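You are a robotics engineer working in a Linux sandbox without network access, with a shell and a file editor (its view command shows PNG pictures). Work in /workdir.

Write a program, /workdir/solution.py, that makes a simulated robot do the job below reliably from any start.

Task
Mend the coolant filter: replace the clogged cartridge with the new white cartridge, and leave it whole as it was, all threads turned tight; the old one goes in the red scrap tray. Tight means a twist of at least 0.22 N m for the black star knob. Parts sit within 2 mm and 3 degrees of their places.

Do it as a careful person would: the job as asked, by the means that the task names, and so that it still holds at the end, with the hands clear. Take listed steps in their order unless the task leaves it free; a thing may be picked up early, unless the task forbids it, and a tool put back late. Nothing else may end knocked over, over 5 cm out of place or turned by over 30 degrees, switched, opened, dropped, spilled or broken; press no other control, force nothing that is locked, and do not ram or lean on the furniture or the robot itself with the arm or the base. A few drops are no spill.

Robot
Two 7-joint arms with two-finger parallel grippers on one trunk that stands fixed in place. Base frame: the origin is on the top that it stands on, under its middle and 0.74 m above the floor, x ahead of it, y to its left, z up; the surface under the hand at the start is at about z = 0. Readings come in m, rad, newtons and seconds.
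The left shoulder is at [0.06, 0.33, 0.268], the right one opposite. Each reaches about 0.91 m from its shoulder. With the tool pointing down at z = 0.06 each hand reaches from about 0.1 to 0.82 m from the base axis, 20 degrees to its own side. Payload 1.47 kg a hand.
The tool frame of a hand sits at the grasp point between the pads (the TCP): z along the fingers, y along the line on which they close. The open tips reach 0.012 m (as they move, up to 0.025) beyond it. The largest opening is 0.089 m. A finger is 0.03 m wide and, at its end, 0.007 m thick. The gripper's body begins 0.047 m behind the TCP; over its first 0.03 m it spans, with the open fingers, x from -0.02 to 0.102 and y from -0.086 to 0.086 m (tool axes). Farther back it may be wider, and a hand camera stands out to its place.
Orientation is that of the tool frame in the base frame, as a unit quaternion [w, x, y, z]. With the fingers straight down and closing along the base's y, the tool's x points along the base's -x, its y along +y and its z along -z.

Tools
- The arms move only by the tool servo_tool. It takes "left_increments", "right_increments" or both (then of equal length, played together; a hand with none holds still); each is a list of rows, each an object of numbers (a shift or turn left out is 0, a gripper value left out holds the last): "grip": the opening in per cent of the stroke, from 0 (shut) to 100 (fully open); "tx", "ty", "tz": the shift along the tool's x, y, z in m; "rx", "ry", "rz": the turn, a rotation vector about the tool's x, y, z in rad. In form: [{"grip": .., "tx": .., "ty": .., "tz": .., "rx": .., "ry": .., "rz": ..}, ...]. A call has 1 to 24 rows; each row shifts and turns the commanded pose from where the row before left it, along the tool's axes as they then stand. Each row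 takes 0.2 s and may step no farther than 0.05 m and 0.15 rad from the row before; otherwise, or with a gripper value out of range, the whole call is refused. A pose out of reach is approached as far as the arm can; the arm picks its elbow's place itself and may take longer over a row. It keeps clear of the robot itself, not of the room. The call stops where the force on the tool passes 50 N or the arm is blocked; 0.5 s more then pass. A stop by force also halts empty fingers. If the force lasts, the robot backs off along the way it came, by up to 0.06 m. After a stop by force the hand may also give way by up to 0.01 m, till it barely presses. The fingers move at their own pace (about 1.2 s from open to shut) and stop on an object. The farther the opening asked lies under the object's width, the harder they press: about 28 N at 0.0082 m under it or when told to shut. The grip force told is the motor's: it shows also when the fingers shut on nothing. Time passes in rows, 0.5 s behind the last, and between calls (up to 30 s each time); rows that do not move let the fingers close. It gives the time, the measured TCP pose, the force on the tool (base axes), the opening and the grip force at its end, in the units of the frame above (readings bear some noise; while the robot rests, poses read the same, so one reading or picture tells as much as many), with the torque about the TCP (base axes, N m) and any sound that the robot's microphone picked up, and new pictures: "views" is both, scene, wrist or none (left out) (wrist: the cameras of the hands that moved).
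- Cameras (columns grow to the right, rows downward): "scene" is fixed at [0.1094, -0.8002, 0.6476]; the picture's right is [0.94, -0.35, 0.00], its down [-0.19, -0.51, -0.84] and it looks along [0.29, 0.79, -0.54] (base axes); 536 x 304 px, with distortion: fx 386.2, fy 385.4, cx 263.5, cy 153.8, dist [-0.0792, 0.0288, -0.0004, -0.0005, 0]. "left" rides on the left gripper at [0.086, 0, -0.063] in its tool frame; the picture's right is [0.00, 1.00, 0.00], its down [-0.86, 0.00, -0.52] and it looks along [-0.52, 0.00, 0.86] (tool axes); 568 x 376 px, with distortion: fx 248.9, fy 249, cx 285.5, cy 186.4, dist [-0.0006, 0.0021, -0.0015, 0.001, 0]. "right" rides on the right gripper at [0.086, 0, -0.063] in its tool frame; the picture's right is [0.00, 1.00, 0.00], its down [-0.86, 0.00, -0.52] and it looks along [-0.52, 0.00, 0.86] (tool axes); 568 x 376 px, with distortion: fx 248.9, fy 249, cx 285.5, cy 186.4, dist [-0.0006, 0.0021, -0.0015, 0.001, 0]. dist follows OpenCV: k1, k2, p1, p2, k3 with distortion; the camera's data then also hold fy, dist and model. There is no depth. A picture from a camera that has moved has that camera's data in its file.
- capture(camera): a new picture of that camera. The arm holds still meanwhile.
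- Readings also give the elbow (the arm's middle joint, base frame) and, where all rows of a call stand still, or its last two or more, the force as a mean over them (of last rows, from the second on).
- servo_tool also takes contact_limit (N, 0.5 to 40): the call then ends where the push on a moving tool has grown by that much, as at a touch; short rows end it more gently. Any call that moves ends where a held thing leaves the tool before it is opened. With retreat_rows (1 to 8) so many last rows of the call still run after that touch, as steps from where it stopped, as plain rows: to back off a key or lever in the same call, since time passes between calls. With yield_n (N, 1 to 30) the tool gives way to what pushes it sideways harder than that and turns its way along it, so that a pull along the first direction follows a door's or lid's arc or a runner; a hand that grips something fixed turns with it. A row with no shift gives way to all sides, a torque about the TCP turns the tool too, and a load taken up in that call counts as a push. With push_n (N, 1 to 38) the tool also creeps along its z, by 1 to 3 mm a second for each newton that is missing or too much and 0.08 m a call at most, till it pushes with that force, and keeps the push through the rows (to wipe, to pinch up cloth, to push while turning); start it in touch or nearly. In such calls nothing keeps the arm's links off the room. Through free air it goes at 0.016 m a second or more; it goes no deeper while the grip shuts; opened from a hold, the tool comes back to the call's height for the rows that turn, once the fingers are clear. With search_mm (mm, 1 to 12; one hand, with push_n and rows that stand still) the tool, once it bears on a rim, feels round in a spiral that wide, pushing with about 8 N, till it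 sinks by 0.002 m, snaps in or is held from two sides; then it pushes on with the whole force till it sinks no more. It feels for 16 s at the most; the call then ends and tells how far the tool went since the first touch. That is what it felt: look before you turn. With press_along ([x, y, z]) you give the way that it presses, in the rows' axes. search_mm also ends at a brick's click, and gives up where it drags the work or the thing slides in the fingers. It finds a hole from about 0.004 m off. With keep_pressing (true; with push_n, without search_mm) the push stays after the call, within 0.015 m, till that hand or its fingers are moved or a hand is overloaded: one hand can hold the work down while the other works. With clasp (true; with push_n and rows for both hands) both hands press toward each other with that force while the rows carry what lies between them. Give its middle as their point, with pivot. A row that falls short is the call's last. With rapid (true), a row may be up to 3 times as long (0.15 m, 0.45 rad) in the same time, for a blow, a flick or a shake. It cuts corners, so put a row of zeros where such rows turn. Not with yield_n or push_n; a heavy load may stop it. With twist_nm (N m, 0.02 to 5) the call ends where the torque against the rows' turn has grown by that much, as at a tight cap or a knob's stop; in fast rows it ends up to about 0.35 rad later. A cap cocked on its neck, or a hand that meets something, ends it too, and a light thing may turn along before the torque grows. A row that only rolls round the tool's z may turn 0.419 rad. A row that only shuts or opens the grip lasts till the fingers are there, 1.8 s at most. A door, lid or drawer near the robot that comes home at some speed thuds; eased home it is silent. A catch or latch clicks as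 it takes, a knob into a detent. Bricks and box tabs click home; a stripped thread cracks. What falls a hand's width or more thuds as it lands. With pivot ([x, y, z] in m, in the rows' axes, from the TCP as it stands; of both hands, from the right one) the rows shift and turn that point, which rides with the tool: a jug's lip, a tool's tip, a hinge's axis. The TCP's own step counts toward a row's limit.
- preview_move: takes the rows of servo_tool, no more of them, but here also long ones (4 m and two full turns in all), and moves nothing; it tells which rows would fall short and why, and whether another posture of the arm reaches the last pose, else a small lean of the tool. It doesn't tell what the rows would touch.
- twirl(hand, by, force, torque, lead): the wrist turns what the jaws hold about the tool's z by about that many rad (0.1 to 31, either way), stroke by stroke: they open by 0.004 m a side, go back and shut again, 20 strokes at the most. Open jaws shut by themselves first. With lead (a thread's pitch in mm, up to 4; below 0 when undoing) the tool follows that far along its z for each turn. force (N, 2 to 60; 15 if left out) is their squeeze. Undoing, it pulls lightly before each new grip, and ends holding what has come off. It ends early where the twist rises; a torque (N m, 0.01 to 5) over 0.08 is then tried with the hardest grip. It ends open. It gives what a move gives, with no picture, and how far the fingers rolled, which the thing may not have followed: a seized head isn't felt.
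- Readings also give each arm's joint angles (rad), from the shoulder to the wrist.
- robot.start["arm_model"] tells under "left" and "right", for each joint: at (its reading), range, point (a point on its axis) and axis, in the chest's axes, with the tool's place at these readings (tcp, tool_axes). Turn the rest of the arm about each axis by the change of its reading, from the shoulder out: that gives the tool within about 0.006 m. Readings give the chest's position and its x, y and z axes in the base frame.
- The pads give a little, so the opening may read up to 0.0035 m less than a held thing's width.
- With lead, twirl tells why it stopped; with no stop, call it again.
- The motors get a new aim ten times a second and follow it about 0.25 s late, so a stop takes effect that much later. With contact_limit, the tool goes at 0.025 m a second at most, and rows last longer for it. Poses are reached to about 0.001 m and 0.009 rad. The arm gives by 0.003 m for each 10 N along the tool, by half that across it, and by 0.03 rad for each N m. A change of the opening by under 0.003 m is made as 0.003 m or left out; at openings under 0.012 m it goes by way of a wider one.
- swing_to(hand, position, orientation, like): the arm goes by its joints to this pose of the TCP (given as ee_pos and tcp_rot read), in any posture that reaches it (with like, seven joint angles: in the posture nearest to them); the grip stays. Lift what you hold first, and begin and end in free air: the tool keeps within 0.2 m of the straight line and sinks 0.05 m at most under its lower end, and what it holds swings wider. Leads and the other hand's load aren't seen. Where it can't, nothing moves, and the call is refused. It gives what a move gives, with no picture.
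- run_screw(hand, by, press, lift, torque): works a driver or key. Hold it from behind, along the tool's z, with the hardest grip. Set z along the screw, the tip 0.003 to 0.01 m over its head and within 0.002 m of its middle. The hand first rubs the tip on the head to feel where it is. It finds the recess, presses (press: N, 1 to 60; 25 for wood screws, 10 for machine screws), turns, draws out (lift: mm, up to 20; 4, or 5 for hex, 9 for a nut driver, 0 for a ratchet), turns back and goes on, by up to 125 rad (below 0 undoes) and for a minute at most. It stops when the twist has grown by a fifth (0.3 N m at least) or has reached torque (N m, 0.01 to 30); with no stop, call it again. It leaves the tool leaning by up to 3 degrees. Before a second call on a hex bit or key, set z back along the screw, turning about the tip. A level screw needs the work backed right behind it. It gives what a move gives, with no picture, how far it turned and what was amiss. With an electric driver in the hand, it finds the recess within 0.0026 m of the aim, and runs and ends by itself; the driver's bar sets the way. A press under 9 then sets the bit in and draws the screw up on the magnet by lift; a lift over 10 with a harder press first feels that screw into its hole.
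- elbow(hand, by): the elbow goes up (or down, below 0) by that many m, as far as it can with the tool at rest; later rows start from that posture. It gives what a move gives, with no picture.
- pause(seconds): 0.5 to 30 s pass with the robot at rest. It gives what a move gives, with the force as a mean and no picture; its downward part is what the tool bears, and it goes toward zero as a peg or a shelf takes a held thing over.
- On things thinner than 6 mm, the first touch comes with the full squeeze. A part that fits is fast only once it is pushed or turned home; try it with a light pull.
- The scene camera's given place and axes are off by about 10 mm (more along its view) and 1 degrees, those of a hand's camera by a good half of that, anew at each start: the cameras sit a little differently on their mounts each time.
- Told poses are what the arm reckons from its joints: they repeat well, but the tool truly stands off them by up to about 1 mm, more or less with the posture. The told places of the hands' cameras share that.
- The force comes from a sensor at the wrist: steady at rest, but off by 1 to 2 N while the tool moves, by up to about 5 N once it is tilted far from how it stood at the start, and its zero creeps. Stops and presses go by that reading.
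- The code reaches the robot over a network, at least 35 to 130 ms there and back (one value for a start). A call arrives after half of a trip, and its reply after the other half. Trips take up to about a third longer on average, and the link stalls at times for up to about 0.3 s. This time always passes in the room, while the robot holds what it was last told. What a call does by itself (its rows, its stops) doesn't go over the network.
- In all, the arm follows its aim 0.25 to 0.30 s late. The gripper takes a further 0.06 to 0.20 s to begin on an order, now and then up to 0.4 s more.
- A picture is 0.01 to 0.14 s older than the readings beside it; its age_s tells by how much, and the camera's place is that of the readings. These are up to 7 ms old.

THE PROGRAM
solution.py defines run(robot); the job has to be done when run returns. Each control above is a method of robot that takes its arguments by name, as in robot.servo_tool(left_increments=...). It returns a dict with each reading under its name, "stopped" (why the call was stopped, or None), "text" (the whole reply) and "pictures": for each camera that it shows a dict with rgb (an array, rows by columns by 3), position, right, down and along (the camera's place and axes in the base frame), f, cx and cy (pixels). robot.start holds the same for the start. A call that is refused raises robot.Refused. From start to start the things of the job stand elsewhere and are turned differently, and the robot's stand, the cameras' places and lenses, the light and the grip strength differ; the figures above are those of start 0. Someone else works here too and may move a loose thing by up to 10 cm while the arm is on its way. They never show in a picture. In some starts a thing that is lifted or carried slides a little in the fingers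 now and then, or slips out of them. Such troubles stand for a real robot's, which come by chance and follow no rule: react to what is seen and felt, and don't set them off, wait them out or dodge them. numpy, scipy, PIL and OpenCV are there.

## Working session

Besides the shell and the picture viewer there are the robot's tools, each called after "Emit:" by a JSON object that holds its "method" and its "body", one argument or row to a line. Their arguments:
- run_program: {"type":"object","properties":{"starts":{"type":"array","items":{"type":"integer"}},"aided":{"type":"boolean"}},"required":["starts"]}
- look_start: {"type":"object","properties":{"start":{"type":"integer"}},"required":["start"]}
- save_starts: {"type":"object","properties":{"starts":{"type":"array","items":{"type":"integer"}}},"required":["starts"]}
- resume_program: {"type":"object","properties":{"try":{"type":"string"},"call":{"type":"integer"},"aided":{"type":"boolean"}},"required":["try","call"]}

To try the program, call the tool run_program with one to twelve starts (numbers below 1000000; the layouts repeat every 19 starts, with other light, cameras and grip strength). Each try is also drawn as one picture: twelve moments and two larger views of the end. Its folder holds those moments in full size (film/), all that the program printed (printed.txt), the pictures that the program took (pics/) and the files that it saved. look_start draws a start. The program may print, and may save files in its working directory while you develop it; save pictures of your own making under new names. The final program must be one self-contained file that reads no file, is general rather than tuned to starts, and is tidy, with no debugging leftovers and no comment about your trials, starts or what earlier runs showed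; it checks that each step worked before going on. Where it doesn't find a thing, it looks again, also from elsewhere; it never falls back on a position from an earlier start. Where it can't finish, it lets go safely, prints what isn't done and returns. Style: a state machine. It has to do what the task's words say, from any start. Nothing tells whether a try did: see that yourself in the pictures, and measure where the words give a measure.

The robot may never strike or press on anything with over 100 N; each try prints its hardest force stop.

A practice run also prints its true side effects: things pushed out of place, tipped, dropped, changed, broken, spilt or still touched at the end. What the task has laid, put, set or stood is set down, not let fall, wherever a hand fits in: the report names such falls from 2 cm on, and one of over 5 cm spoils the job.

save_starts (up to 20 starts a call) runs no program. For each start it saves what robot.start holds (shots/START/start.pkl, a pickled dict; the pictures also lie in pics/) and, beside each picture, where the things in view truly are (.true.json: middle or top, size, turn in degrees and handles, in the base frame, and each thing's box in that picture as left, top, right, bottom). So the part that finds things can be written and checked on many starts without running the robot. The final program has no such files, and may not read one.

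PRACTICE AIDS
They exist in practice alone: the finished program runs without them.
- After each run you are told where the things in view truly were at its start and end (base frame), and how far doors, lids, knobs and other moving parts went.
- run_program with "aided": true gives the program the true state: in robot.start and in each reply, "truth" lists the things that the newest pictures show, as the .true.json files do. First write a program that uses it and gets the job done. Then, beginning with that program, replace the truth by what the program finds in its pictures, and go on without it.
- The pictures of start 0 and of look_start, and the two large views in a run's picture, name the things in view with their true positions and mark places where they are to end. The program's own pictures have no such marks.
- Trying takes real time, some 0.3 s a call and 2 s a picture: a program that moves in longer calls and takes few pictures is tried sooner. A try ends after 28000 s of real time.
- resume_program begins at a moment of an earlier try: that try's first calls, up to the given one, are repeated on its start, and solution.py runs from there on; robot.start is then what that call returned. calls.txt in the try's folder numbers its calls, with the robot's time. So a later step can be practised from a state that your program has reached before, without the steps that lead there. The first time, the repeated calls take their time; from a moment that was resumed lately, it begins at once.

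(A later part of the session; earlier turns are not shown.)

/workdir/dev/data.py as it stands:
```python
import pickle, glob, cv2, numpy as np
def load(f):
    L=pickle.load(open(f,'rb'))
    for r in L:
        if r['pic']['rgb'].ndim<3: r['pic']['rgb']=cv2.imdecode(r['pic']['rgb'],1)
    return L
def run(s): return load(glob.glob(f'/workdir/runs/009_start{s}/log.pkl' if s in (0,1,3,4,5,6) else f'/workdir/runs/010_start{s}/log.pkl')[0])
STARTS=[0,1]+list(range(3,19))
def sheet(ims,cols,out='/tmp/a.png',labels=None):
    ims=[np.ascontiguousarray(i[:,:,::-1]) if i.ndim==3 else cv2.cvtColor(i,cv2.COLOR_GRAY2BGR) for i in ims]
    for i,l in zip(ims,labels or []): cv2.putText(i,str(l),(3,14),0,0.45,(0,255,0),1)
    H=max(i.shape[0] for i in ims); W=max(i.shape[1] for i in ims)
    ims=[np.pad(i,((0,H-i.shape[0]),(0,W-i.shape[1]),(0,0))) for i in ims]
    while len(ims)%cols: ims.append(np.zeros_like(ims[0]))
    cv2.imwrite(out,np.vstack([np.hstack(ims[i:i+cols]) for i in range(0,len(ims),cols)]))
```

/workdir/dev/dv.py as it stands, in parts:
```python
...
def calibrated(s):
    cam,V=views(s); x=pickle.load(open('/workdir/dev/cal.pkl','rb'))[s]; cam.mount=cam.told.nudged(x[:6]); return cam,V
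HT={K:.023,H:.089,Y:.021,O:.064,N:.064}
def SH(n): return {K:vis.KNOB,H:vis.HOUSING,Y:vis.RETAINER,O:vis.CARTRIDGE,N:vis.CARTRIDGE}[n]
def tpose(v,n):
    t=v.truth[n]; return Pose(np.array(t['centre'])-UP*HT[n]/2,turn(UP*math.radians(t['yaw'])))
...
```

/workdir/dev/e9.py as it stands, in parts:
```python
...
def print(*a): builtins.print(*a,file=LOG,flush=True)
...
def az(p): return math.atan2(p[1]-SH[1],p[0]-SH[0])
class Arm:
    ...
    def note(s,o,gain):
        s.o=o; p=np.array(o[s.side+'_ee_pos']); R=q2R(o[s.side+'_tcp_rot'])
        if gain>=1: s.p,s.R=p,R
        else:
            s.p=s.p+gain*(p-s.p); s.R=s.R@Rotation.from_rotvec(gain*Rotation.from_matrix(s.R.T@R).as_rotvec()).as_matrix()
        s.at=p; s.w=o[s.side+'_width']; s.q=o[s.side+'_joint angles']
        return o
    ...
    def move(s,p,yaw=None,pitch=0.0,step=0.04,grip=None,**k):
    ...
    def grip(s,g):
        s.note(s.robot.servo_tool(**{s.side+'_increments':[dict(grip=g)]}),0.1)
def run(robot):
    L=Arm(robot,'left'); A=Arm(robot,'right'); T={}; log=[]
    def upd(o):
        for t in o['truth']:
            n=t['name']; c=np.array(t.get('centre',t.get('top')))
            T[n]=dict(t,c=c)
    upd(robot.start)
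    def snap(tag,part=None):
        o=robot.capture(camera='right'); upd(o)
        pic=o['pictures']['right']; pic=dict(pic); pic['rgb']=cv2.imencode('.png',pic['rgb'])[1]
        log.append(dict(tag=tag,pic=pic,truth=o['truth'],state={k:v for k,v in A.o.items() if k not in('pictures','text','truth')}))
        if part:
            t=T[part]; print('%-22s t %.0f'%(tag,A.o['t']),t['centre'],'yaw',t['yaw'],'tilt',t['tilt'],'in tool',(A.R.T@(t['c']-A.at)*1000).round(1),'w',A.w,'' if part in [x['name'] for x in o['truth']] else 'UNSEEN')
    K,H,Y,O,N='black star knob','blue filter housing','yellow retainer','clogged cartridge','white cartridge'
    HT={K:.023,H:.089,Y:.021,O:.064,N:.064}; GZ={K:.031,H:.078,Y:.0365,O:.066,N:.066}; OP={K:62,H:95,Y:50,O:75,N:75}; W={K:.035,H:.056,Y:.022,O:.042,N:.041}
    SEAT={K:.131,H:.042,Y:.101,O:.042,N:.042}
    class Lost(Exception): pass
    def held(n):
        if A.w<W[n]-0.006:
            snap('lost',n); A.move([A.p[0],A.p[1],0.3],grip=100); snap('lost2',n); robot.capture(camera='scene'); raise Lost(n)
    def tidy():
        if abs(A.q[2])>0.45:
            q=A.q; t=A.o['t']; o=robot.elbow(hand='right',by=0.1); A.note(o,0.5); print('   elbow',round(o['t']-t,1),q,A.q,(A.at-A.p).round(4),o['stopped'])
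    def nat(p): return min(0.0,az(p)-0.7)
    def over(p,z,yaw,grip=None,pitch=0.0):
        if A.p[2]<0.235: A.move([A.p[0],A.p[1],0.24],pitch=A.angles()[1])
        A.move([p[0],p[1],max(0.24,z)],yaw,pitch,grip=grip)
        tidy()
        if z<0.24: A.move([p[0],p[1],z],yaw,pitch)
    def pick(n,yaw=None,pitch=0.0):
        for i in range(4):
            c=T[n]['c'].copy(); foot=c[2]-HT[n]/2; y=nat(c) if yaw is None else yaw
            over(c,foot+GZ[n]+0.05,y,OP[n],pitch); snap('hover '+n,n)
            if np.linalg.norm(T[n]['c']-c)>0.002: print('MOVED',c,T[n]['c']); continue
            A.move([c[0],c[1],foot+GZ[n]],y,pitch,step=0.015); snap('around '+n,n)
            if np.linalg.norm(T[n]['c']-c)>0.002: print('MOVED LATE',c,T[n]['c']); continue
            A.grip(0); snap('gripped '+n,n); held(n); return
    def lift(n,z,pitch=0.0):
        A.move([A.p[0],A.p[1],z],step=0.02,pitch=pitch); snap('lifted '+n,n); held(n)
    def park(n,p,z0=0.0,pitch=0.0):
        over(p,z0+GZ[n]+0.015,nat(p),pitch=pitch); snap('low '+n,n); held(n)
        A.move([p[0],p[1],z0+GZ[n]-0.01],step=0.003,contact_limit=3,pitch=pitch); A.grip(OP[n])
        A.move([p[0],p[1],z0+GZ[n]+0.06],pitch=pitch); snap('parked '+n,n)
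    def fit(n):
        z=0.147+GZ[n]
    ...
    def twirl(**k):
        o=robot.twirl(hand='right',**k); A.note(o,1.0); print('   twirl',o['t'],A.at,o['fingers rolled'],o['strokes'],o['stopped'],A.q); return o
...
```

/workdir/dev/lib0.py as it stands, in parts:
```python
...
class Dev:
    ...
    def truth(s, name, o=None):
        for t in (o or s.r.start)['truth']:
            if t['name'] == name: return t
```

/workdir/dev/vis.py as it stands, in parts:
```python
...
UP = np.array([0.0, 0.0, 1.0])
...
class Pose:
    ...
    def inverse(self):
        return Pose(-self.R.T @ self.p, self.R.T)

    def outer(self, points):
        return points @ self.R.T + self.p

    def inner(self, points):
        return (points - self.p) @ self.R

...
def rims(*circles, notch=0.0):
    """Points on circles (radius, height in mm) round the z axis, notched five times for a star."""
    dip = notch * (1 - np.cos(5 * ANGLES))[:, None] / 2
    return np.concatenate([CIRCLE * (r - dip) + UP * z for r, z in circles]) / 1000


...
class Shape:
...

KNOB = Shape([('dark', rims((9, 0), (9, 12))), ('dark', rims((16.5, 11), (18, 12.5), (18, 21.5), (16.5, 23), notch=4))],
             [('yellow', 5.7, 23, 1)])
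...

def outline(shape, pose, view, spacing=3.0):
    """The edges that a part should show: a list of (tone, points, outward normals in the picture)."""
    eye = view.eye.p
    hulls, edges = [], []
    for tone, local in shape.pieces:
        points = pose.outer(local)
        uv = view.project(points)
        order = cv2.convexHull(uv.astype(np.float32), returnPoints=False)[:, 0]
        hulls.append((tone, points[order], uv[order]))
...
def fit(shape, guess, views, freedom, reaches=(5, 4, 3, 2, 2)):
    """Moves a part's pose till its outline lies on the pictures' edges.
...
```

```bash
cd /workdir/dev; python3 - <<'EOF'
s=open('vis.py').read()
a=s.index('KNOB = Shape'); b=s.index('def outline')
s=s[:a]+'''KNOB = Shape([('dark', rims((9.1, 0), (9.1, 12))), ('dark', rims((16.5, 11.2), (18.3, 13), (18.3, 21.1), (16.5, 22.9), notch=4))],
             [('yellow', 5.8, 23, 1)])
HOUSING = Shape([('blue', rims((27.8, 0), (27.8, 84.4), (24.1, 88.4)))], [('dark', 4.4, 88.5, 1), ('dark', 25, 0, -1)])
RETAINER = Shape([('yellow', rims((8, 0), (8, 5.4))), ('yellow', rims((17.8, 5.4), (17.8, 9.3))), ('yellow', rims((10.6, 9.3), (10.6, 20.4), (9.6, 21.4)))],
                 [('dark', 4.3, 21.2, 1), ('dark', 4.3, 0, -1)])
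CARTRIDGE = Shape([('dark', rims((20.9, 0), (20.9, 4.6))), (None, rims((20, 4.6), (20, 59.4))), ('dark', rims((20.9, 59.4), (20.9, 64)))],
                  [('dark', 8.8, 64, 1), ('dark', 8.8, 0, -1)])


'''+s[b:]
open('vis.py','w').write(s)
EOF
cat > c5.py <<'EOF'
from dv import *
GZ={K:.031,H:.078,Y:.0365,O:.066,N:.066}
R={n:[] for n in GZ}; bad=[]
def inhand(n,v,guess):
    Rt=v.tool.R; F=np.zeros((6,6))
    F[0,:3]=Rt[:,0]*.002; F[1,:3]=Rt[:,1]*.0007; F[2,:3]=Rt[:,2]*.004; F[3,3:]=Rt[:,0]*.005; F[4,3:]=Rt[:,1]*.02; F[5,3:]=Rt[:,2]*.2
    for k in (3,4): F[k,:3]=np.cross(F[k,3:],guess.p-v.tool.outer(np.array([0,0,.012])))
    return fit(SH(n),guess,[v],F,(12,8,5,3,2,2))
for s in STARTS:
    cam,V=calibrated(s); ref=None
    for v in V:
        t,_,n=v.tag.partition(' ')
        if t in('gripped','lifted','above','low','off','tray') and n in v.truth and v.opening>.015:
            tp=tpose(v,n)
            if t=='gripped': g=tp
            else: g=v.tool@ref
            p,q=inhand(n,v,g); loc=v.tool.inverse()@p
            if t=='gripped' or t=='off': ref=loc; reft=v.tool.inner(np.array(v.truth[n]['centre']))
            c=v.tool.inner(p.outer(UP*HT[n]/2)); tc=v.tool.inner(np.array(v.truth[n]['centre']))
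            e=(c-tc)*1e3; tilt=np.degrees(loc.R[0,2]); R[n].append(np.r_[e,tilt,q])
            d=(loc.p-ref.p)*1e3
            if np.abs(e).max()>1.8 or q<.5 or np.abs(d).max()>.8: print(s,v.tag,'err',e.round(1),'tilt %.1f/%d q %.2f'%(tilt,v.truth[n]['tilt'],q),'slide',d.round(1),'true',((tc-reft)*1e3).round(1))
for n in R: a=np.array(R[n]); print(n,len(a),a.mean(0).round(2),a.std(0).round(2),a[:,4].min())
EOF
python3 c5.py
```

```text
0 lifted blue filter housing err [-1.2 -0.8  0.5] tilt -0.1/0 q 0.84 slide [ 1.3 -0.1  0.2] true [-0.2  0.   0.5]
0 low blue filter housing err [-0.5 -0.3  0.1] tilt 0.0/0 q 0.92 slide [ 1.4 -0.1 -0.1] true [-0.6 -0.4  0.7]
0 gripped clogged cartridge err [ 5.4  0.1 -2.7] tilt -2.6/0 q 0.39 slide [0. 0. 0.] true [0. 0. 0.]
0 lifted clogged cartridge err [-1.5 -0.   0.6] tilt -0.4/0 q 0.66 slide [-7.5  0.1  3.8] true [0.6 0.1 0.5]
0 tray clogged cartridge err [-0.5 -0.2  1.1] tilt -0.3/0 q 0.64 slide [-7.5  0.   3.8] true [-0.4  0.3 -0.1]
0 low clogged cartridge err [-0.9  0.2  1.2] tilt -0.1/0 q 0.67 slide [-7.3  0.1  3.6] true [ 0.3 -0.1 -0.4]
1 lifted black star knob err [-1.2 -0.7  1.4] tilt 1.2/1 q 0.82 slide [-0.8  0.1  0.6] true [-0.2  0.8 -0. ]
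1 gripped blue filter housing err [-2.2 -0.2  1.5] tilt 1.0/0 q 0.65 slide [0. 0. 0.] true [0. 0. 0.]
1 lifted blue filter housing err [-1.2  0.4  1.3] tilt -0.7/0 q 0.80 slide [ 1.2 -0.   0.2] true [-1.1 -0.6  0.5]
1 low blue filter housing err [-0.7  0.3  0.6] tilt -0.2/0 q 0.87 slide [ 1.5 -0.1 -0.5] true [-0.9 -0.6  0.4]
1 gripped clogged cartridge err [ 5.4  0.8 -2.2] tilt -1.7/0 q 0.42 slide [0. 0. 0.] true [0. 0. 0.]
1 lifted clogged cartridge err [-1.6  0.3  1.5] tilt -0.2/0 q 0.64 slide [-7.5 -0.4  3.7] true [ 0.3 -0.   0. ]
1 tray clogged cartridge err [-1.4 -0.7  1.1] tilt 0.1/1 q 0.64 slide [-7.4 -0.4  3.5] true [0.4 1.  0.2]
1 low clogged cartridge err [-1.3 -0.7  0.9] tilt 0.2/0 q 0.64 slide [-7.3 -0.5  3.4] true [0.5 0.9 0.3]
1 above blue filter housing err [-1.6 -0.4  0.7] tilt -1.1/0 q 0.81 slide [-0.1 -0.   0.8] true [0.4 0.  0.8]
3 lifted blue filter housing err [ 0.7 -0.4 -0.2] tilt 0.1/0 q 0.96 slide [ 1.3  0.1 -0.2] true [ 0.2 -0.2  0. ]
3 low blue filter housing err [ 0.4 -0.6 -1.1] tilt 0.1/0 q 0.94 slide [ 1.3  0.  -0.2] true [ 0.5 -0.   0.9]
3 low yellow retainer err [ 2.  -0.5 -1.1] tilt -0.4/0 q 0.98 slide [ 0.4  0.  -1. ] true [-0.2 -0.2  0.4]
3 gripped clogged cartridge err [ 0.1 -0.5 -0.3] tilt -4.7/0 q 0.34 slide [0. 0. 0.] true [0. 0. 0.]
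3 lifted clogged cartridge err [-1.8 -0.7  0.9] tilt -4.4/0 q 0.70 slide [-1.8 -0.8  2.4] true [ 0.4 -0.5  1.2]
3 tray clogged cartridge err [-1.6 -1.7  1.5] tilt -4.4/0 q 0.67 slide [-1.7 -0.9  2.4] true [0.2 0.4 0.6]
3 low clogged cartridge err [-0.3 -0.8  0.6] tilt -2.5/0 q 0.60 slide [-1.8 -0.9  1.9] true [-0.2 -0.4  0.9]
4 lifted blue filter housing err [-0.3  0.2  0.4] tilt 0.1/0 q 0.84 slide [1.2 0.1 0. ] true [-0.3 -0.1  0.2]
4 low blue filter housing err [-0.2  0.1 -0.2] tilt 0.3/0 q 0.92 slide [ 1.3  0.  -0.3] true [-0.2 -0.   0.5]
5 lifted blue filter housing err [-0.4  0.2 -1. ] tilt 0.1/0 q 0.92 slide [0.9 0.1 0. ] true [ 0.2 -0.4  1. ]
5 low blue filter housing err [-0.4 -0.3 -0.3] tilt 0.2/0 q 0.94 slide [ 1.   0.1 -0.1] true [0.3 0.1 0.2]
5 tray clogged cartridge err [-2.2  0.1  1.2] tilt -3.6/0 q 0.70 slide [-0.3 -0.   1.6] true [-0.1 -0.7  0.1]
6 gripped black star knob err [-3.1  0.   2.5] tilt 0.8/0 q 0.63 slide [0. 0. 0.] true [0. 0. 0.]
6 above black star knob err [-3.3 -0.   3. ] tilt 1.6/0 q 0.75 slide [-2.8  0.2  1.9] true [-0.3  0.2 -0.1]
7 lifted blue filter housing err [-0.9 -0.4  0.1] tilt 0.1/0 q 0.92 slide [ 1.2 -0.1 -0.1] true [0.2 0.6 0.5]
7 low blue filter housing err [-1.  -0.   0.1] tilt -0.1/0 q 0.91 slide [ 1.6 -0.2  2.1] true [0.5 0.2 2.7]
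8 gripped black star knob err [-2.2  0.2  2.1] tilt 0.7/0 q 0.63 slide [0. 0. 0.] true [0. 0. 0.]
8 off black star knob err [-2.8  0.1  1.8] tilt 1.5/1 q 0.74 slide [0. 0. 0.] true [0. 0. 0.]
8 lifted black star knob err [ 0.2  0.3 -0.5] tilt 0.6/1 q 0.81 slide [ 3.3 -0.2 -2.3] true [ 0.1 -0.4 -0. ]
8 low black star knob err [-0.9  0.8  0.4] tilt 0.8/1 q 0.72 slide [ 2.5 -0.  -1.7] true [ 0.4 -0.7 -0.3]
8 low yellow retainer err [ 0.9  0.6 -1.1] tilt 0.0/0 q 0.95 slide [ 0.5 -0.1 -1. ] true [ 0.2 -0.8  0.6]
8 lifted clogged cartridge err [-2.5 -0.2  0.9] tilt -3.9/0 q 0.69 slide [-0.1  0.   1.3] true [0.5 0.7 0.1]
9 lifted blue filter housing err [ 0.   1.1 -0.5] tilt -0.3/0 q 0.82 slide [ 2.1 -0.2 -0.3] true [-0.6 -0.8  0.6]
9 low blue filter housing err [-1.1  0.7 -1.1] tilt -0.1/0 q 0.88 slide [ 2.2 -0.3 -0.5] true [ 0.8 -0.5  1. ]
9 low clogged cartridge err [ 2.   1.1 -1.3] tilt 2.9/0 q 0.56 slide [ 0.1 -0.  -0.5] true [-0.5 -0.4 -0.3]
10 lifted black star knob err [ 1.8 -0.4 -0.9] tilt 0.9/1 q 0.73 slide [-0.   0.  -0.2] true [-0.1  0.3 -0.9]
11 lifted blue filter housing err [0.3 1.  0.2] tilt -0.1/0 q 0.91 slide [1.1 0.1 0. ] true [-0.6 -0.4  0.3]
11 low blue filter housing err [-0.5  0.4  0.5] tilt -0.1/0 q 0.92 slide [ 1.1  0.1 -0. ] true [ 0.2  0.2 -0. ]
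12 low black star knob err [ 0.  -0.3 -0.8] tilt 0.5/0 q 0.83 slide [-0.1 -0.  -0.9] true [ 0.5  0.3 -0.6]
12 lifted blue filter housing err [-0.3  0.5 -0.3] tilt 0.1/0 q 0.89 slide [ 1.5  0.1 -0.1] true [-0.1 -0.2  0.5]
12 low blue filter housing err [-0.1  0.1  0.1] tilt 0.0/0 q 0.92 slide [1.5 0.1 2.3] true [-0.3  0.2  2.6]
12 tray clogged cartridge err [-2.7  0.4  0.8] tilt -4.2/0 q 0.66 slide [0.2 0.1 1.9] true [ 0.6 -0.3  1. ]
14 lifted black star knob err [ 0.5  0.4 -1.2] tilt 0.9/0 q 0.78 slide [-0.9  0.   0.5] true [-0.6 -0.1  0.7]
14 lifted blue filter housing err [-0.1  0.5 -0.7] tilt 0.3/0 q 0.90 slide [ 1.  0. -0.] true [-0.  -0.3  0.3]
14 low blue filter housing err [-0.2 -0.1 -3. ] tilt 0.0/0 q 0.56 slide [ 1.5 -0.1  2.9] true [0.3 0.2 5.5]
14 low yellow retainer err [ 0.9  0.6 -0.8] tilt -0.4/0 q 0.95 slide [ 0.5  0.1 -1.3] true [-0.  -0.  -0.4]
15 lifted blue filter housing err [-0.9 -0.4  0.7] tilt 0.3/0 q 0.92 slide [ 1.1 -0.1 -0.2] true [-0.2  0.1 -0.4]
15 low blue filter housing err [-1.3 -0.1  0.1] tilt 0.3/0 q 0.95 slide [ 1.2 -0.  -0.2] true [ 0.3 -0.1  0.2]
15 low yellow retainer err [-0.2  0.4  0.2] tilt 0.0/0 q 0.98 slide [ 0.6  0.1 -1. ] true [ 0.3 -0.4  0.1]
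15 gripped clogged cartridge err [-2.7 -0.4  1.9] tilt -4.1/0 q 0.62 slide [0. 0. 0.] true [0. 0. 0.]
15 lifted clogged cartridge err [-2.9 -0.2  1.8] tilt -4.1/0 q 0.67 slide [-0.1 -0.   0.1] true [ 0.  -0.2  0.2]
15 tray clogged cartridge err [-3.1 -0.1  1.9] tilt -4.1/0 q 0.69 slide [-0.1  0.   0.1] true [ 0.3 -0.3  0. ]
15 low clogged cartridge err [-3.3  0.1  2.3] tilt -4.1/0 q 0.62 slide [-0.  -0.1  0.1] true [ 0.5 -0.6 -0.4]
16 off black star knob err [-2.1 -0.3  1.2] tilt 1.6/1 q 0.69 slide [0. 0. 0.] true [0. 0. 0.]
16 lifted black star knob err [ 0.4  0.1 -0.6] tilt 0.4/1 q 0.76 slide [ 2.6 -0.1 -1.8] true [-0.1 -0.6  0.1]
16 low black star knob err [ 0.2  0.2 -0.6] tilt 0.5/1 q 0.74 slide [ 2.9 -0.2 -2.1] true [ 0.4 -0.8 -0.3]
16 low blue filter housing err [-0.4  0.1 -0.4] tilt -0.1/0 q 0.94 slide [ 0.9  0.  -0.1] true [ 0.1 -0.2  0.2]
16 low yellow retainer err [ 0.2 -0.2 -0.8] tilt -0.3/0 q 0.98 slide [ 0.5 -0.2 -0.8] true [ 0.3 -0.5  0.6]
16 lifted clogged cartridge err [-2.7 -0.3  1.9] tilt -3.7/0 q 0.64 slide [-0.2 -0.   1.4] true [ 0.6  0.5 -0.6]
16 tray clogged cartridge err [-2.2 -0.1  0.9] tilt -3.7/0 q 0.68 slide [-0.2  0.1  1.5] true [0.1 0.3 0.4]
16 above black star knob err [ 0.1 -0.4 -1. ] tilt 0.5/0 q 0.67 slide [ 1.   0.1 -0.8] true [ 0.3 -0.   0.7]
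17 off black star knob err [ 1.3  0.  -1.8] tilt 1.2/0 q 0.69 slide [0. 0. 0.] true [0. 0. 0.]
17 lifted blue filter housing err [ 0.1  0.  -1.2] tilt 0.4/0 q 0.88 slide [ 1.1 -0.  -0.1] true [ 0.7  0.3 -0.1]
17 low blue filter housing err [ 0.8 -0.7 -1.7] tilt 0.4/0 q 0.95 slide [ 1.1 -0.  -0.2] true [0.  1.  0.2]
17 low yellow retainer err [ 2.  -0.  -1.7] tilt -0.3/0 q 0.97 slide [ 0.3  0.1 -0.4] true [-0.2 -0.2  0.5]
17 gripped black star knob err [ 1.9 -0.3 -1.5] tilt -0.0/1 q 0.68 slide [0. 0. 0.] true [0. 0. 0.]
18 lifted blue filter housing err [-0.9  0.2 -0.3] tilt -0.3/0 q 0.87 slide [ 1.2 -0.1  0. ] true [-0.  -0.7  0.7]
18 low blue filter housing err [-0.6  0.6 -0.4] tilt 0.0/0 q 0.85 slide [ 1.4 -0.1 -0.5] true [ 0.1 -1.2  0.3]
18 gripped clogged cartridge err [ 5.9  0.8 -3.5] tilt -2.4/0 q 0.38 slide [0. 0. 0.] true [0. 0. 0.]
18 lifted clogged cartridge err [-1.  -0.1 -0.2] tilt -0.5/0 q 0.61 slide [-7.7 -0.4  3.8] true [0.2 0.4 0.4]
18 tray clogged cartridge err [-0.2  0.2  0.2] tilt 0.0/0 q 0.63 slide [-7.6 -0.5  3.5] true [-0.2  0.1 -0.3]
18 low clogged cartridge err [-0.4 -0.3  0.5] tilt -0.4/0 q 0.62 slide [-7.4 -0.4  3.5] true [-0.   0.6 -0.5]
black star knob 96 [ 0.04 -0.04 -0.12  0.62  0.71] [1.   0.41 0.92 0.45 0.07] 0.5281923990894934
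blue filter housing 74 [-0.48  0.03 -0.09  0.21  0.85] [0.63 0.44 0.74 0.55 0.1 ] 0.5648604436201079
yellow retainer 74 [ 0.39  0.04  0.07 -0.27  0.89] [0.64 0.51 0.75 0.25 0.13] 0.6094478076741902
clogged cartridge 64 [-0.12  0.08 -0.01 -0.59  0.62] [1.73 0.54 1.12 1.92 0.07] 0.344882476603712
white cartridge 43 [ 0.01  0.09 -0.08 -3.79  0.87] [0.7  0.43 0.62 6.53 0.05] 0.6651653447988507
```

```bash
cd /workdir; cat runs/010_start7/full.txt | tail -42; grep -n "" runs/010_start7/calls.txt | sed -n '108,135p' | cut -c1-150
```

```text
lifted clogged cartridge t 289 [0.26, -0.15, 0.201] yaw -90.0 tilt 0 in tool [ 0.4 -0.  33.9] w 0.042 
   elbow 0.9 [0.754, -0.054, 0.609, 2.058, 0.033, 1.131, -1.791] [0.754, -0.054, 0.609, 2.058, 0.033, 1.131, -1.791] [ 0.0004 -0.0001 -0.0003] None
tray clogged cartridge t 294 [0.147, 0.118, 0.166] yaw -90.0 tilt 0 in tool [ 1.3 -1.1 34.1] w 0.042 
   elbow 0.8 [0.754, -0.051, 0.613, 2.054, 0.031, 1.133, -1.785] [0.754, -0.051, 0.613, 2.054, 0.031, 1.133, -1.785] [ 0.      0.0003 -0.0002] None
low clogged cartridge  t 299 [0.146, 0.119, 0.051] yaw -90.0 tilt 0 in tool [ 1.8 -0.7 33.6] w 0.042 
   move [0.148 0.119 0.06 ] at [0.1483 0.1202 0.0696] F [0.4, 0.5, 0.8] w 0.042 touch
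parked clogged cartridge t 304 [0.147, 0.12, 0.036] yaw -90.0 tilt 0 in tool [ 0.6  1.5 94.9] w 0.0673 
hover white cartridge  t 311 [0.24, -0.295, 0.032] yaw 111.0 tilt 0 in tool [ 0.5 -0.3 85. ] w 0.0673 
around white cartridge t 313 [0.24, -0.295, 0.032] yaw 111.0 tilt 0 in tool [ 0.1  0.2 33.8] w 0.0673 
gripped white cartridge t 315 [0.239, -0.295, 0.032] yaw 112.0 tilt 0 in tool [-0.7 -0.3 34. ] w 0.0415 
   elbow 1.3 [1.922, -1.201, -0.808, 2.571, -0.747, 1.618, -1.621] [1.319, -0.824, -0.466, 2.628, -0.356, 1.299, -2.051] [-0.0002  0.0001 -0.0002] None
above white cartridge  t 323 [0.26, -0.15, 0.184] yaw -108.0 tilt 1 in tool [ 0.1 -0.  34.2] w 0.0415 
   move [ 0.26  -0.15   0.098] at [ 0.2594 -0.1501  0.1081] F [1.6, -0.7, 0.7] w 0.0412 touch
down white cartridge   t 330 [0.259, -0.15, 0.074] yaw -104.0 tilt 0 in tool [ 0.6  0.  34.1] w 0.0412 
fitted white cartridge t 333 [0.259, -0.15, 0.074] yaw -104.0 tilt 0 in tool [  1.5  -0.6 116. ] w 0.0664 
   elbow 1.5 [0.504, -1.216, -0.675, 2.635, -0.625, 1.627, -1.719] [-0.318, -0.89, -0.157, 2.691, -0.129, 1.342, -2.306] [0.0005 0.0001 0.0004] None
hover yellow retainer  t 340 [0.261, -0.448, 0.011] yaw -146.0 tilt 0 in tool [ 0.1 -0.1 76.8] w 0.0444 
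around yellow retainer t 341 [0.261, -0.448, 0.011] yaw -146.0 tilt 0 in tool [ 0.  -0.1 26. ] w 0.0444 
gripped yellow retainer t 342 [0.261, -0.448, 0.011] yaw -146.0 tilt 0 in tool [ 0.1  0.1 25.9] w 0.0212 
above yellow retainer  t 348 [0.261, -0.15, 0.162] yaw -76.0 tilt 0 in tool [-0.5 -0.  26. ] w 0.0212 
   move [ 0.26   -0.15    0.1275] at [ 0.26   -0.1499  0.176 ] F [0.1, 0.0, 0.4] w 0.0212 touch
down yellow retainer   t 350 [0.261, -0.15, 0.15] yaw -76.0 tilt 0 in tool [-0.9 -0.2 26. ] w 0.0212 
fitted yellow retainer t 352 [0.26, -0.15, 0.112] yaw -70.0 tilt 0 in tool [ 0.3 -0.3 77.5] w 0.0444 
hover blue filter housing t 357 [0.35, -0.55, 0.045] yaw -165.0 tilt 0 in tool [ 0.1 -0.1 84.1] w 0.0844 
around blue filter housing t 359 [0.35, -0.55, 0.045] yaw -165.0 tilt 0 in tool [ 0.3  0.6 34. ] w 0.0844 
gripped blue filter housing t 361 [0.35, -0.55, 0.045] yaw -165.0 tilt 0 in tool [ 0.3  0.4 34.1] w 0.056 
above blue filter housing t 366 [0.26, -0.15, 0.195] yaw -88.0 tilt 0 in tool [-0.6  0.6 35. ] w 0.056 
   move [ 0.26 -0.15  0.11] at [ 0.2597 -0.1499  0.121 ] F [0.5, 0.7, -0.7] w 0.056 touch
down blue filter housing t 374 [0.26, -0.15, 0.087] yaw -88.0 tilt 0 in tool [-0.4 -0.2 34. ] w 0.056 
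fitted blue filter housing t 376 [0.26, -0.15, 0.087] yaw -88.0 tilt 0 in tool [ -0.4   0.5 102.8] w 0.0844 
   elbow 0.9 [0.407, -0.056, 0.494, 2.063, 0.028, 1.127, -2.255] [0.407, -0.056, 0.494, 2.063, 0.028, 1.127, -2.255] [ 0.0001  0.     -0.0001] None
hover black star knob  t 382 [0.34, 0.031, 0.012] yaw -90.0 tilt 0 in tool [ 0.4  0.8 70.3] w 0.0557 
around black star knob t 383 [0.34, 0.031, 0.012] yaw -90.0 tilt 0 in tool [ 0.6  1.1 18.8] w 0.0557 
gripped black star knob t 386 [0.339, 0.031, 0.012] yaw -90.0 tilt 1 in tool [ 1.   0.  19.1] w 0.0348 
above black star knob  t 391 [0.26, -0.15, 0.164] yaw -90.0 tilt 1 in tool [ 0.2 -0.5 19.1] w 0.0348 
   move [ 0.26  -0.15   0.152] at [ 0.2601 -0.1499  0.1697] F [-0.1, 0.1, 1.3] w 0.0348 touch
down black star knob   t 392 [0.26, -0.15, 0.15] yaw -90.0 tilt 0 in tool [ 0.1 -0.1 19.7] w 0.0348 
   twirl 460.3 [ 0.2603 -0.1494  0.1656] 20.944 7 None [-0.11, -0.906, 0.782, 2.756, 0.644, 1.203, 2.283]
   twirl 524.2 [ 0.2598 -0.1499  0.1615] 16.406 6 None [-0.168, -0.965, 0.843, 2.763, 0.71, 1.229, 2.941]
   twirl 547.8 [ 0.2599 -0.1502  0.1616] 0.524 2 the twist at the wrist rose to the torque asked for [0.541, -0.665, 0.192, 2.808, 0.14, 0.988, -0.007]
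end                    t 553 [0.26, -0.15, 0.142] yaw -111.0 tilt 0 in tool [ 0.3 -0.  58. ] w 0.0513 
done
108:108 312.6 s servo_tool
109:109 312.7 s capture
110:110 314.8 s servo_tool
111:111 314.9 s capture
112:112 316.7 s servo_tool
113:113 321.1 s servo_tool
114:114 322.4 s elbow
115:115 323.2 s servo_tool
116:116 323.3 s capture
117:117 328.7 s servo_tool
118:118 330.5 s servo_tool
119:119 330.6 s capture
120:120 331.8 s servo_tool
121:121 333.0 s servo_tool
122:122 333.0 s capture
123:123 334.0 s servo_tool
124:124 336.6 s servo_tool
125:125 338.1 s elbow
126:126 339.5 s servo_tool
127:127 339.6 s capture
128:128 341.0 s servo_tool
129:129 341.0 s capture
130:130 342.4 s servo_tool
131:131 342.5 s capture
132:132 344.3 s servo_tool
133:133 347.1 s servo_tool
134:134 348.0 s servo_tool
135:135 348.1 s capture
```

```bash
cd /workdir; python3 - <<'EOF'
s=open('dev/e9.py').read()
head=s[:s.index('def run(robot):')]
open('dev/armlib.py','w').write(head)
body='''
def run(robot):
    A=Arm(robot,'right'); T={}
    K,H,Y,O,N='black star knob','blue filter housing','yellow retainer','clogged cartridge','white cartridge'
    GZ={K:.031,H:.078,Y:.0365,O:.066,N:.066}; OP={K:62,H:95,Y:50,O:75,N:75}; SEAT={K:.131,H:.042,Y:.101,O:.042,N:.042}
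    rod=np.array([.26,-.15,0]); P={Y:[.261,-.448],H:[.35,-.55],K:[.34,.031]}
    def truth(n):
        o=robot.capture(camera='right')
        for t in o['truth']:
            if t['name']==n: return np.array(t['centre']),t['tilt']
    def tail(o): return o['text'].split('chest axes')[1][55:].replace('\\n',' ')[:330]
    def trials(n,offs):
        top=0.147+GZ[n]
        for d in offs:
            p=rod+[d[0]/1e3,d[1]/1e3,top]; A.move(p,0.0,step=.01)
            for k in range(4):
                A.move([p[0],p[1],SEAT[n]+GZ[n]-0.004],0.0,step=.004,contact_limit=3)
                print(n,d,'gap %.1f'%((A.at[2]-SEAT[n]-GZ[n])*1e3),'xy',((A.at-rod)[:2]*1e3).round(1),A.o['right_force'])
                if A.at[2]-SEAT[n]-GZ[n]<(0.0015 if n!=K else 0.009): break
                t=A.o['t']; o=robot.servo_tool(right_increments=[{}]*3,push_n=6,search_mm=4); A.note(o,1.0)
                print('    search %.1fs'%(o['t']-t),'gap %.1f'%((A.at[2]-SEAT[n]-GZ[n])*1e3),'xy',((A.at-rod)[:2]*1e3).round(1),o['right_force'],o['stopped'],tail(o)); p=A.p.copy()
                if A.at[2]-SEAT[n]-GZ[n]<(0.0015 if n!=K else 0.009): break
            c,t=truth(n); print('    true',c,t,'in tool',(A.R.T@(c-A.at)*1e3).round(1))
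            if d is not offs[-1]: A.move([A.p[0],A.p[1],top],0.0,step=.01)
    def fetch(n):
        A.grip(85); A.move([A.p[0],A.p[1],.26]); x,y=P[n]
        A.move([x,y,.26],min(0,az([x,y])-.7),grip=OP[n]); robot.elbow(hand='right',by=0.3); A.move([x,y,GZ[n]+.05]); c,t=truth(n); A.move([c[0],c[1],GZ[n]],step=.015); A.grip(0)
        A.move([c[0],c[1],.25]); A.move(rod+[0,0,.25],0.0); print(A.q); A.note(robot.elbow(hand='right',by=0.3),0.5); print(A.q)
    trials(N,[(1.5,0),(0,-1.5),(-2.5,0),(3.5,0),(0,0)])
    fetch(Y); trials(Y,[(0,0),(.6,0),(-.6,0),(0,1),(1.5,0),(-2,1.5),(3,0),(0,0)])
    fetch(H); trials(H,[(1,0),(0,-1),(-1.5,0),(2,1.5),(-3,0),(0,0)])
    fetch(K); trials(K,[(1,0),(-2,0),(3,0),(0,0)])
    for i in range(2):
        o=robot.twirl(hand='right',by=16,lead=1.25,torque=0.3); A.note(o,1.0); print('twirl',A.at,o['fingers rolled'],o['stopped'],A.q,tail(o))
    print('done')
'''
open('solution.py','w').write(head+body)
EOF
```

```text
(no output)
```

Emit:
{"method": "resume_program", "body": {
  "try": "010_start7",
  "call": 115,
  "aided": true
}}

```text
start 7: the program ran to its end; ended at 777 s after 151 calls; force stops 0; side effects: none; picture: runs/011_start7/film.png
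truly, at the start (base frame, m): white cartridge middle [0.24, -0.295, 0.032], turned 111.0 degrees; blue filter housing middle [0.26, -0.15, 0.087], turned -90.0 degrees; black star knob middle [0.26, -0.15, 0.143], turned -90.0 degrees; scrap top [0.148, 0.119, 0.004], turned -96.0 degrees; leaflet middle [0.535, -0.171, 0.133], turned -110.0 degrees
truly, at the end (base frame, m): white cartridge middle [0.26, -0.15, 0.074], turned -101.0 degrees; blue filter housing middle [0.26, -0.15, 0.087], turned -83.0 degrees; black star knob middle [0.26, -0.15, 0.144], turned -126.0 degrees; clogged cartridge middle [0.147, 0.12, 0.036], turned -90.0 degrees; leaflet middle [0.535, -0.171, 0.133], turned -110.0 degrees; red scrap tray middle [0.148, 0.119, 0.018], turned -96.0 degrees
```

```bash
cd /workdir; cat runs/011_start7/full.txt | grep -v "touch$"
```

```text
white cartridge (1.5, 0) gap 8.6 xy [1.5 0.4] [0.1, 0.3, -0.2]
    search 18.0s gap 0.2 xy [-0.3  1.2] [2.9, -1.5, 4.4] None 
    true [ 0.26  -0.149  0.074] 1 in tool [ 0.1  0.3 34.2]
white cartridge (0, -1.5) gap 8.7 xy [-1.  -0.6] [1.8, 0.7, 0.5]
    search 2.8s gap 0.0 xy [-0.2 -0.1] [-0.4, -0.2, 1.9] stopped in row 3 (right hand): it sank and bears again, or is held from two sides; the commanded pose is now the measured one topped in row 3 (right hand): it sank and bears again, or is held from two sides; the commanded pose is now the measured one
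    true [ 0.26  -0.15   0.074] 0 in tool [-0.1  0.2 34. ]
white cartridge (-2.5, 0) gap 8.7 xy [-1.5  0.4] [1.3, -0.3, -0.1]
    search 2.8s gap 0.2 xy [ 0.1 -0.2] [0.1, 0.5, 1.5] stopped in row 3 (right hand): it sank and bears again, or is held from two sides; the commanded pose is now the measured one topped in row 3 (right hand): it sank and bears again, or is held from two sides; the commanded pose is now the measured one
    true [ 0.26  -0.15   0.074] 0 in tool [ 0.   0.2 34.2]
white cartridge (3.5, 0) gap 10.7 xy [3.8 0.3] [0.0, 0.2, -0.2]
    search 3.0s gap 0.6 xy [ 2.  -0.2] [0.1, 0.1, 0.9] stopped in row 3 (right hand): it sank and bears again, or is held from two sides; the commanded pose is now the measured one topped in row 3 (right hand): it sank and bears again, or is held from two sides; the commanded pose is now the measured one
    true [ 0.261 -0.15   0.075] 2 in tool [ 0.7  0.3 33.6]
white cartridge (0, 0) gap 0.4 xy [ 0.5 -0.1] [0.3, 0.2, 0.6]
    true [ 0.26  -0.15   0.074] 1 in tool [ 0.6  0.  34.4]
[0.538, -0.735, 0.154, 2.59, 0.105, 1.288, -2.517]
[0.538, -0.735, 0.155, 2.59, 0.105, 1.288, -2.517]
yellow retainer (0, 0) gap 37.7 xy [0.1 0.3] [-0.2, -0.3, 0.1]
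    search 6.6s gap 0.7 xy [-1.4  0.2] [0.4, -0.2, 0.6] stopped in row 3 (right hand): it sank and bears again, or is held from two sides; the commanded pose is now the measured one topped in row 3 (right hand): it sank and bears again, or is held from two sides; the commanded pose is now the measured one
    true [ 0.259 -0.15   0.112] 0 in tool [-0.1 -0.1 26.2]
yellow retainer (0.6, 0) gap 37.7 xy [0.4 0.2] [-0.4, 0.1, 0.7]
    search 7.5s gap 0.5 xy [-1.3  0.1] [0.5, -1.0, 0.6] stopped in row 3 (right hand): it sank and bears again, or is held from two sides; the commanded pose is now the measured one topped in row 3 (right hand): it sank and bears again, or is held from two sides; the commanded pose is now the measured one
    true [ 0.259 -0.15   0.112] 0 in tool [-0.1 -0.2 26. ]
yellow retainer (-0.6, 0) gap 0.5 xy [-0.4  0.7] [-0.1, -0.2, 1.1]
    true [ 0.26  -0.149  0.112] 0 in tool [-0.4  0.2 26. ]
yellow retainer (0, 1) gap 37.9 xy [0.  0.8] [-0.6, -0.7, 1.3]
    search 4.9s gap 0.5 xy [-0.6  0. ] [-0.1, 0.2, 1.0] stopped in row 3 (right hand): it sank and bears again, or is held from two sides; the commanded pose is now the measured one topped in row 3 (right hand): it sank and bears again, or is held from two sides; the commanded pose is now the measured one
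    true [ 0.26  -0.15   0.112] 0 in tool [-0.5 -0.1 26. ]
yellow retainer (1.5, 0) gap 38.7 xy [2.  0.8] [-0.3, -0.2, 0.5]
    search 7.3s gap 0.4 xy [-0.6  0.3] [-0.4, 0.1, 1.1] stopped in row 3 (right hand): it sank and bears again, or is held from two sides; the commanded pose is now the measured one topped in row 3 (right hand): it sank and bears again, or is held from two sides; the commanded pose is now the measured one
    true [ 0.26  -0.15   0.112] 0 in tool [-0.5 -0.4 25.9]
yellow retainer (-2, 1.5) gap 38.7 xy [-1.6  1.9] [-0.6, 0.1, 0.5]
    search 6.9s gap 0.3 xy [-0.3  0.6] [-0.4, -0.3, 0.0] stopped in row 3 (right hand): it sank and bears again, or is held from two sides; the commanded pose is now the measured one topped in row 3 (right hand): it sank and bears again, or is held from two sides; the commanded pose is now the measured one
    true [ 0.26  -0.149  0.112] 0 in tool [-0.1  0.2 25.8]
yellow retainer (3, 0) gap 38.6 xy [3.2 0.4] [-0.9, -0.1, 0.9]
    search 7.4s gap 0.4 xy [-0.3 -0.3] [-0.3, 0.1, 0.5] stopped in row 3 (right hand): it sank and bears again, or is held from two sides; the commanded pose is now the measured one topped in row 3 (right hand): it sank and bears again, or is held from two sides; the commanded pose is now the measured one
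    true [ 0.26  -0.15   0.112] 0 in tool [-0.2  0.2 25.9]
yellow retainer (0, 0) gap 37.4 xy [0.3 0.3] [-0.5, 0.6, 0.0]
    search 12.5s gap 0.2 xy [-0.2 -0.4] [-0.6, 0.6, 0.3] stopped in row 3 (right hand): it sank and bears again, or is held from two sides; the commanded pose is now the measured one topped in row 3 (right hand): it sank and bears again, or is held from two sides; the commanded pose is now the measured one
    true [ 0.26  -0.151  0.112] 0 in tool [-0.1 -0.5 25.7]
[0.527, -0.744, 0.164, 2.594, 0.119, 1.288, -2.527]
[0.525, -0.744, 0.164, 2.594, 0.119, 1.288, -2.525]
blue filter housing (1, 0) gap 11.8 xy [ 1.9 -0.3] [-0.1, 0.1, -1.1]
    search 3.6s gap -0.3 xy [0. 0.] [-0.4, -0.3, -1.6] stopped in row 3 (right hand): it sank and bears again, or is held from two sides; the commanded pose is now the measured one topped in row 3 (right hand): it sank and bears again, or is held from two sides; the commanded pose is now the measured one
    true [ 0.26  -0.15   0.087] 0 in tool [-0.  -0.1 32.7]
blue filter housing (0, -1) gap 3.9 xy [-0.1 -0.2] [-0.6, 0.0, -1.7]
    search 4.3s gap -0.1 xy [-1.   0.3] [0.2, -0.5, -1.6] stopped in row 3 (right hand): it sank and bears again, or is held from two sides; the commanded pose is now the measured one topped in row 3 (right hand): it sank and bears again, or is held from two sides; the commanded pose is now the measured one
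    true [ 0.259 -0.15   0.087] 0 in tool [ 0.2 -0.2 32.9]
blue filter housing (-1.5, 0) gap 3.1 xy [-0.9  0.1] [0.7, -0.2, -1.9]
    search 17.4s gap -1.2 xy [-0.3  0.4] [0.8, -1.9, 4.9] None 
    true [ 0.26  -0.15   0.087] 0 in tool [-0.7 -0.  31.8]
blue filter housing (2, 1.5) gap 9.8 xy [1.1 1.3] [-0.9, -0.1, -0.6]
    search 3.2s gap -1.4 xy [-0.1  0.6] [-0.9, -0.2, 0.5] stopped in row 3 (right hand): it sank and bears again, or is held from two sides; the commanded pose is now the measured one topped in row 3 (right hand): it sank and bears again, or is held from two sides; the commanded pose is now the measured one
    true [ 0.26  -0.15   0.087] 0 in tool [-0.  -0.4 31.6]
blue filter housing (-3, 0) gap 10.0 xy [-2.4  0.1] [1.0, -0.1, -1.8]
    search 13.3s gap -1.8 xy [0.  0.4] [-0.3, 0.0, -1.2] stopped in row 3 (right hand): it sank and bears again, or is held from two sides; the commanded pose is now the measured one topped in row 3 (right hand): it sank and bears again, or is held from two sides; the commanded pose is now the measured one
    true [ 0.26  -0.15   0.087] 0 in tool [-1.1 -0.4 31.2]
blue filter housing (0, 0) gap 3.6 xy [ 0.4 -0.1] [-0.5, 0.0, -1.1]
    search 5.3s gap 3.3 xy [ 0.5 -0.6] [-2.2, 1.0, -0.3] stopped in row 3 (right hand): it sank and bears again, or is held from two sides; the commanded pose is now the measured one topped in row 3 (right hand): it sank and bears again, or is held from two sides; the commanded pose is now the measured one
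blue filter housing (0, 0) gap 3.4 xy [ 0.6 -0.6] [-0.7, 0.2, -1.3]
    search 5.0s gap -2.4 xy [-0.6  0.4] [-0.4, -0.4, -1.8] stopped in row 3 (right hand): it sank and bears again, or is held from two sides; the commanded pose is now the measured one 1.0]] stopped in row 3 (right hand): it sank and bears again, or is held from two sides; the commanded pose is now the measured one
    true [ 0.259 -0.15   0.087] 0 in tool [ 0.3 -0.3 30.6]
[0.628, -0.747, 0.084, 2.604, 0.059, 1.278, -2.471]
[0.628, -0.742, 0.086, 2.601, 0.059, 1.279, -2.471]
black star knob (1, 0) gap 7.2 xy [0.5 0. ] [-0.2, 0.1, 1.0]
    true [ 0.26 -0.15  0.15] 0 in tool [ 0.5  0.  19.2]
black star knob (-2, 0) gap 8.5 xy [-1.   0.3] [-0.8, -0.7, 1.4]
    true [ 0.259 -0.15   0.151] 5 in tool [ 0.  -0.2 19.5]
black star knob (3, 0) gap 8.7 xy [2.8 0.1] [-0.9, -0.9, 1.1]
    true [ 0.263 -0.15   0.151] 5 in tool [-0.2 -0.2 19.7]
black star knob (0, 0) gap 7.8 xy [-0.2 -0.1] [-0.6, 0.0, 1.1]
    true [ 0.26 -0.15  0.15] 0 in tool [-0.2  0.2 19.8]
twirl [ 0.2606 -0.1498  0.166 ] 16.005 None [0.239, -0.719, 0.475, 2.775, 0.356, 1.065, 0.728] ingers rolled: 16.005 strokes: 6
twirl [ 0.2609 -0.1501  0.1617] 16.005 None [0.241, -0.709, 0.478, 2.784, 0.356, 1.047, 1.023] ingers rolled: 16.005 strokes: 7
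done
```

```bash
cd /workdir; tail -24 runs/011_start7/calls.txt; python3 - <<'EOF'
head=open('dev/armlib.py').read()
body='''
def run(robot):
    A=Arm(robot,'right'); K='black star knob'; rod=np.array([.26,-.15,0])
    def truth():
        o=robot.capture(camera='right')
        for t in o['truth']:
            if t['name']==K: c=np.array(t['centre']); print('      true',c,'tilt',t['tilt'],'yaw',t['yaw'],'in tool',(A.R.T@(c-A.at)*1e3).round(1))
    def st(tag,o): A.note(o,1.0); print(tag,'t',o['t'],((A.at-rod)*1e3).round(1),o['right_force'],o['right_wrist_torque'],o['right_width'],o.get('fingers rolled'),str(o['stopped'])[:110],o.get('sound')); truth()
    for d,ls in (((-2,0),1),((3,0),1),((2,2),1),((0,0),1),((2.5,0),0)):
        p=rod+[d[0]/1e3,d[1]/1e3,.178]; A.move([A.p[0],A.p[1],.178],0.0,step=.01); A.move(p,0.0,step=.01)
        A.move([p[0],p[1],.16],0.0,step=.004,contact_limit=3); st(str(d),A.o)
        if ls: st('  search',robot.servo_tool(right_increments=[{}]*3,push_n=4,search_mm=3))
    st('twirl',robot.twirl(hand='right',by=4,lead=1.25,torque=0.3))
    st('twirl',robot.twirl(hand='right',by=6,lead=1.25,torque=0.3))
    for i in range(3):
        o=robot.twirl(hand='right',by=31,lead=1.25,torque=0.12); st('twirl',o)
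        if o['stopped']: break
    A.move(A.p,0.0); A.move([rod[0],rod[1],.162],0.0); A.grip(0); st('grip',robot.pause(seconds=0.5))
    for i in range(16):
        st('turn %d'%i,robot.servo_tool(right_increments=[dict(rz=0.04),{},{}]))
        if abs(A.o['right_wrist_torque'][2])>0.6: break
    print('done')
'''
open('solution.py','w').write(head+body)
EOF
```

```text
243 637.1 s servo_tool
244 637.2 s capture
245 638.6 s servo_tool
246 640.0 s servo_tool
247 641.8 s servo_tool
248 643.4 s servo_tool
249 644.2 s elbow
250 646.4 s servo_tool
251 647.9 s servo_tool
252 647.9 s capture
253 648.7 s servo_tool
254 649.5 s servo_tool
255 651.0 s servo_tool
256 651.1 s capture
257 651.9 s servo_tool
258 652.7 s servo_tool
259 654.1 s servo_tool
260 654.1 s capture
261 654.9 s servo_tool
262 655.7 s servo_tool
263 657.1 s servo_tool
264 657.1 s capture
265 711.2 s twirl
266 776.8 s twirl
```

Emit:
{"method": "resume_program", "body": {
  "try": "010_start7",
  "call": 135,
  "aided": true
}}

```text
start 7: the program ran to its end; ended at 477 s after 72 calls; force stops 0; side effects: none; picture: runs/012_start7/film.png
truly, at the start (base frame, m): white cartridge middle [0.24, -0.295, 0.032], turned 111.0 degrees; blue filter housing middle [0.26, -0.15, 0.087], turned -90.0 degrees; black star knob middle [0.26, -0.15, 0.143], turned -90.0 degrees; scrap top [0.148, 0.119, 0.004], turned -96.0 degrees; leaflet middle [0.535, -0.171, 0.133], turned -110.0 degrees
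truly, at the end (base frame, m): white cartridge middle [0.26, -0.15, 0.074], turned -110.0 degrees; yellow retainer middle [0.259, -0.15, 0.112], turned 72.0 degrees; blue filter housing middle [0.35, -0.55, 0.045], turned -165.0 degrees; black star knob middle [0.34, 0.031, 0.012], turned -90.0 degrees; clogged cartridge middle [0.147, 0.12, 0.036], turned -90.0 degrees; leaflet middle [0.535, -0.171, 0.133], turned -110.0 degrees; red scrap tray middle [0.148, 0.119, 0.018], turned -96.0 degrees
```

Emit:
{"method": "resume_program", "body": {
  "try": "011_start7",
  "call": 250,
  "aided": true
}}

```text
start 7: the program crashed; ended at 746 s after 1 calls; force stops 11, the hardest at 68 N; side effects: none; picture: runs/013_start7/film.png
truly, at the start (base frame, m): white cartridge middle [0.24, -0.295, 0.032], turned 111.0 degrees; blue filter housing middle [0.26, -0.15, 0.087], turned -90.0 degrees; black star knob middle [0.26, -0.15, 0.143], turned -90.0 degrees; scrap top [0.148, 0.119, 0.004], turned -96.0 degrees; leaflet middle [0.535, -0.171, 0.133], turned -110.0 degrees
truly, at the end (base frame, m): white cartridge middle [0.262, -0.146, 0.085], turned 158.0 degrees; blue filter housing middle [0.346, -0.539, 0.045], turned -160.0 degrees; black star knob middle [0.34, 0.031, 0.012], turned -90.0 degrees; clogged cartridge middle [0.147, 0.12, 0.036], turned -90.0 degrees; leaflet middle [0.535, -0.171, 0.133], turned -110.0 degrees; red scrap tray middle [0.148, 0.119, 0.018], turned -96.0 degrees
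Traceback (most recent call last):
  File "solution.py", line 63, in run
    p=rod+[d[0]/1e3,d[1]/1e3,.178]; A.move([A.p[0],A.p[1],.178],0.0,step=.01); A.move(p,0.0,step=.01)
                                    ~~~~~~^^^^^^^^^^^^^^^^^^^^^^^^^^^^^^^^^^^
  File "solution.py", line 44, in move
    o=s.robot.servo_tool(**{s.side+'_increments':rows[i:i+24]},**k)
Refused: row 1 steps farther than a row can; nothing moved
```

```bash
cd /workdir; cat runs/013_start7/full.txt | grep -v "touch$"
```

```text
(no output)
```

```bash
cd /workdir; tail -18 runs/010_start7/calls.txt
```

```text
163 381.9 s capture
164 383.3 s servo_tool
165 383.3 s capture
166 385.5 s servo_tool
167 385.5 s capture
168 387.4 s servo_tool
169 389.7 s servo_tool
170 390.7 s servo_tool
171 390.8 s capture
172 392.5 s servo_tool
173 392.5 s capture
174 460.3 s twirl
175 524.2 s twirl
176 547.8 s twirl
177 548.6 s servo_tool
178 553.1 s servo_tool
179 553.2 s capture
180 554.4 s servo_tool
```

Emit:
{"method": "resume_program", "body": {
  "try": "010_start7",
  "call": 170,
  "aided": true
}}

```text
start 7: the program ran to its end; ended at 504 s after 71 calls; force stops 0; side effects: none; picture: runs/014_start7/film.png
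truly, at the start (base frame, m): white cartridge middle [0.24, -0.295, 0.032], turned 111.0 degrees; blue filter housing middle [0.26, -0.15, 0.087], turned -90.0 degrees; black star knob middle [0.26, -0.15, 0.143], turned -90.0 degrees; scrap top [0.148, 0.119, 0.004], turned -96.0 degrees; leaflet middle [0.535, -0.171, 0.133], turned -110.0 degrees
truly, at the end (base frame, m): white cartridge middle [0.26, -0.15, 0.074], turned -108.0 degrees; yellow retainer middle [0.26, -0.15, 0.112], turned -76.0 degrees; blue filter housing middle [0.352, -0.55, 0.045], turned -163.0 degrees; black star knob middle [0.34, 0.031, 0.012], turned -90.0 degrees; clogged cartridge middle [0.147, 0.12, 0.036], turned -90.0 degrees; leaflet middle [0.535, -0.171, 0.133], turned -110.0 degrees; red scrap tray middle [0.148, 0.119, 0.018], turned -96.0 degrees
```

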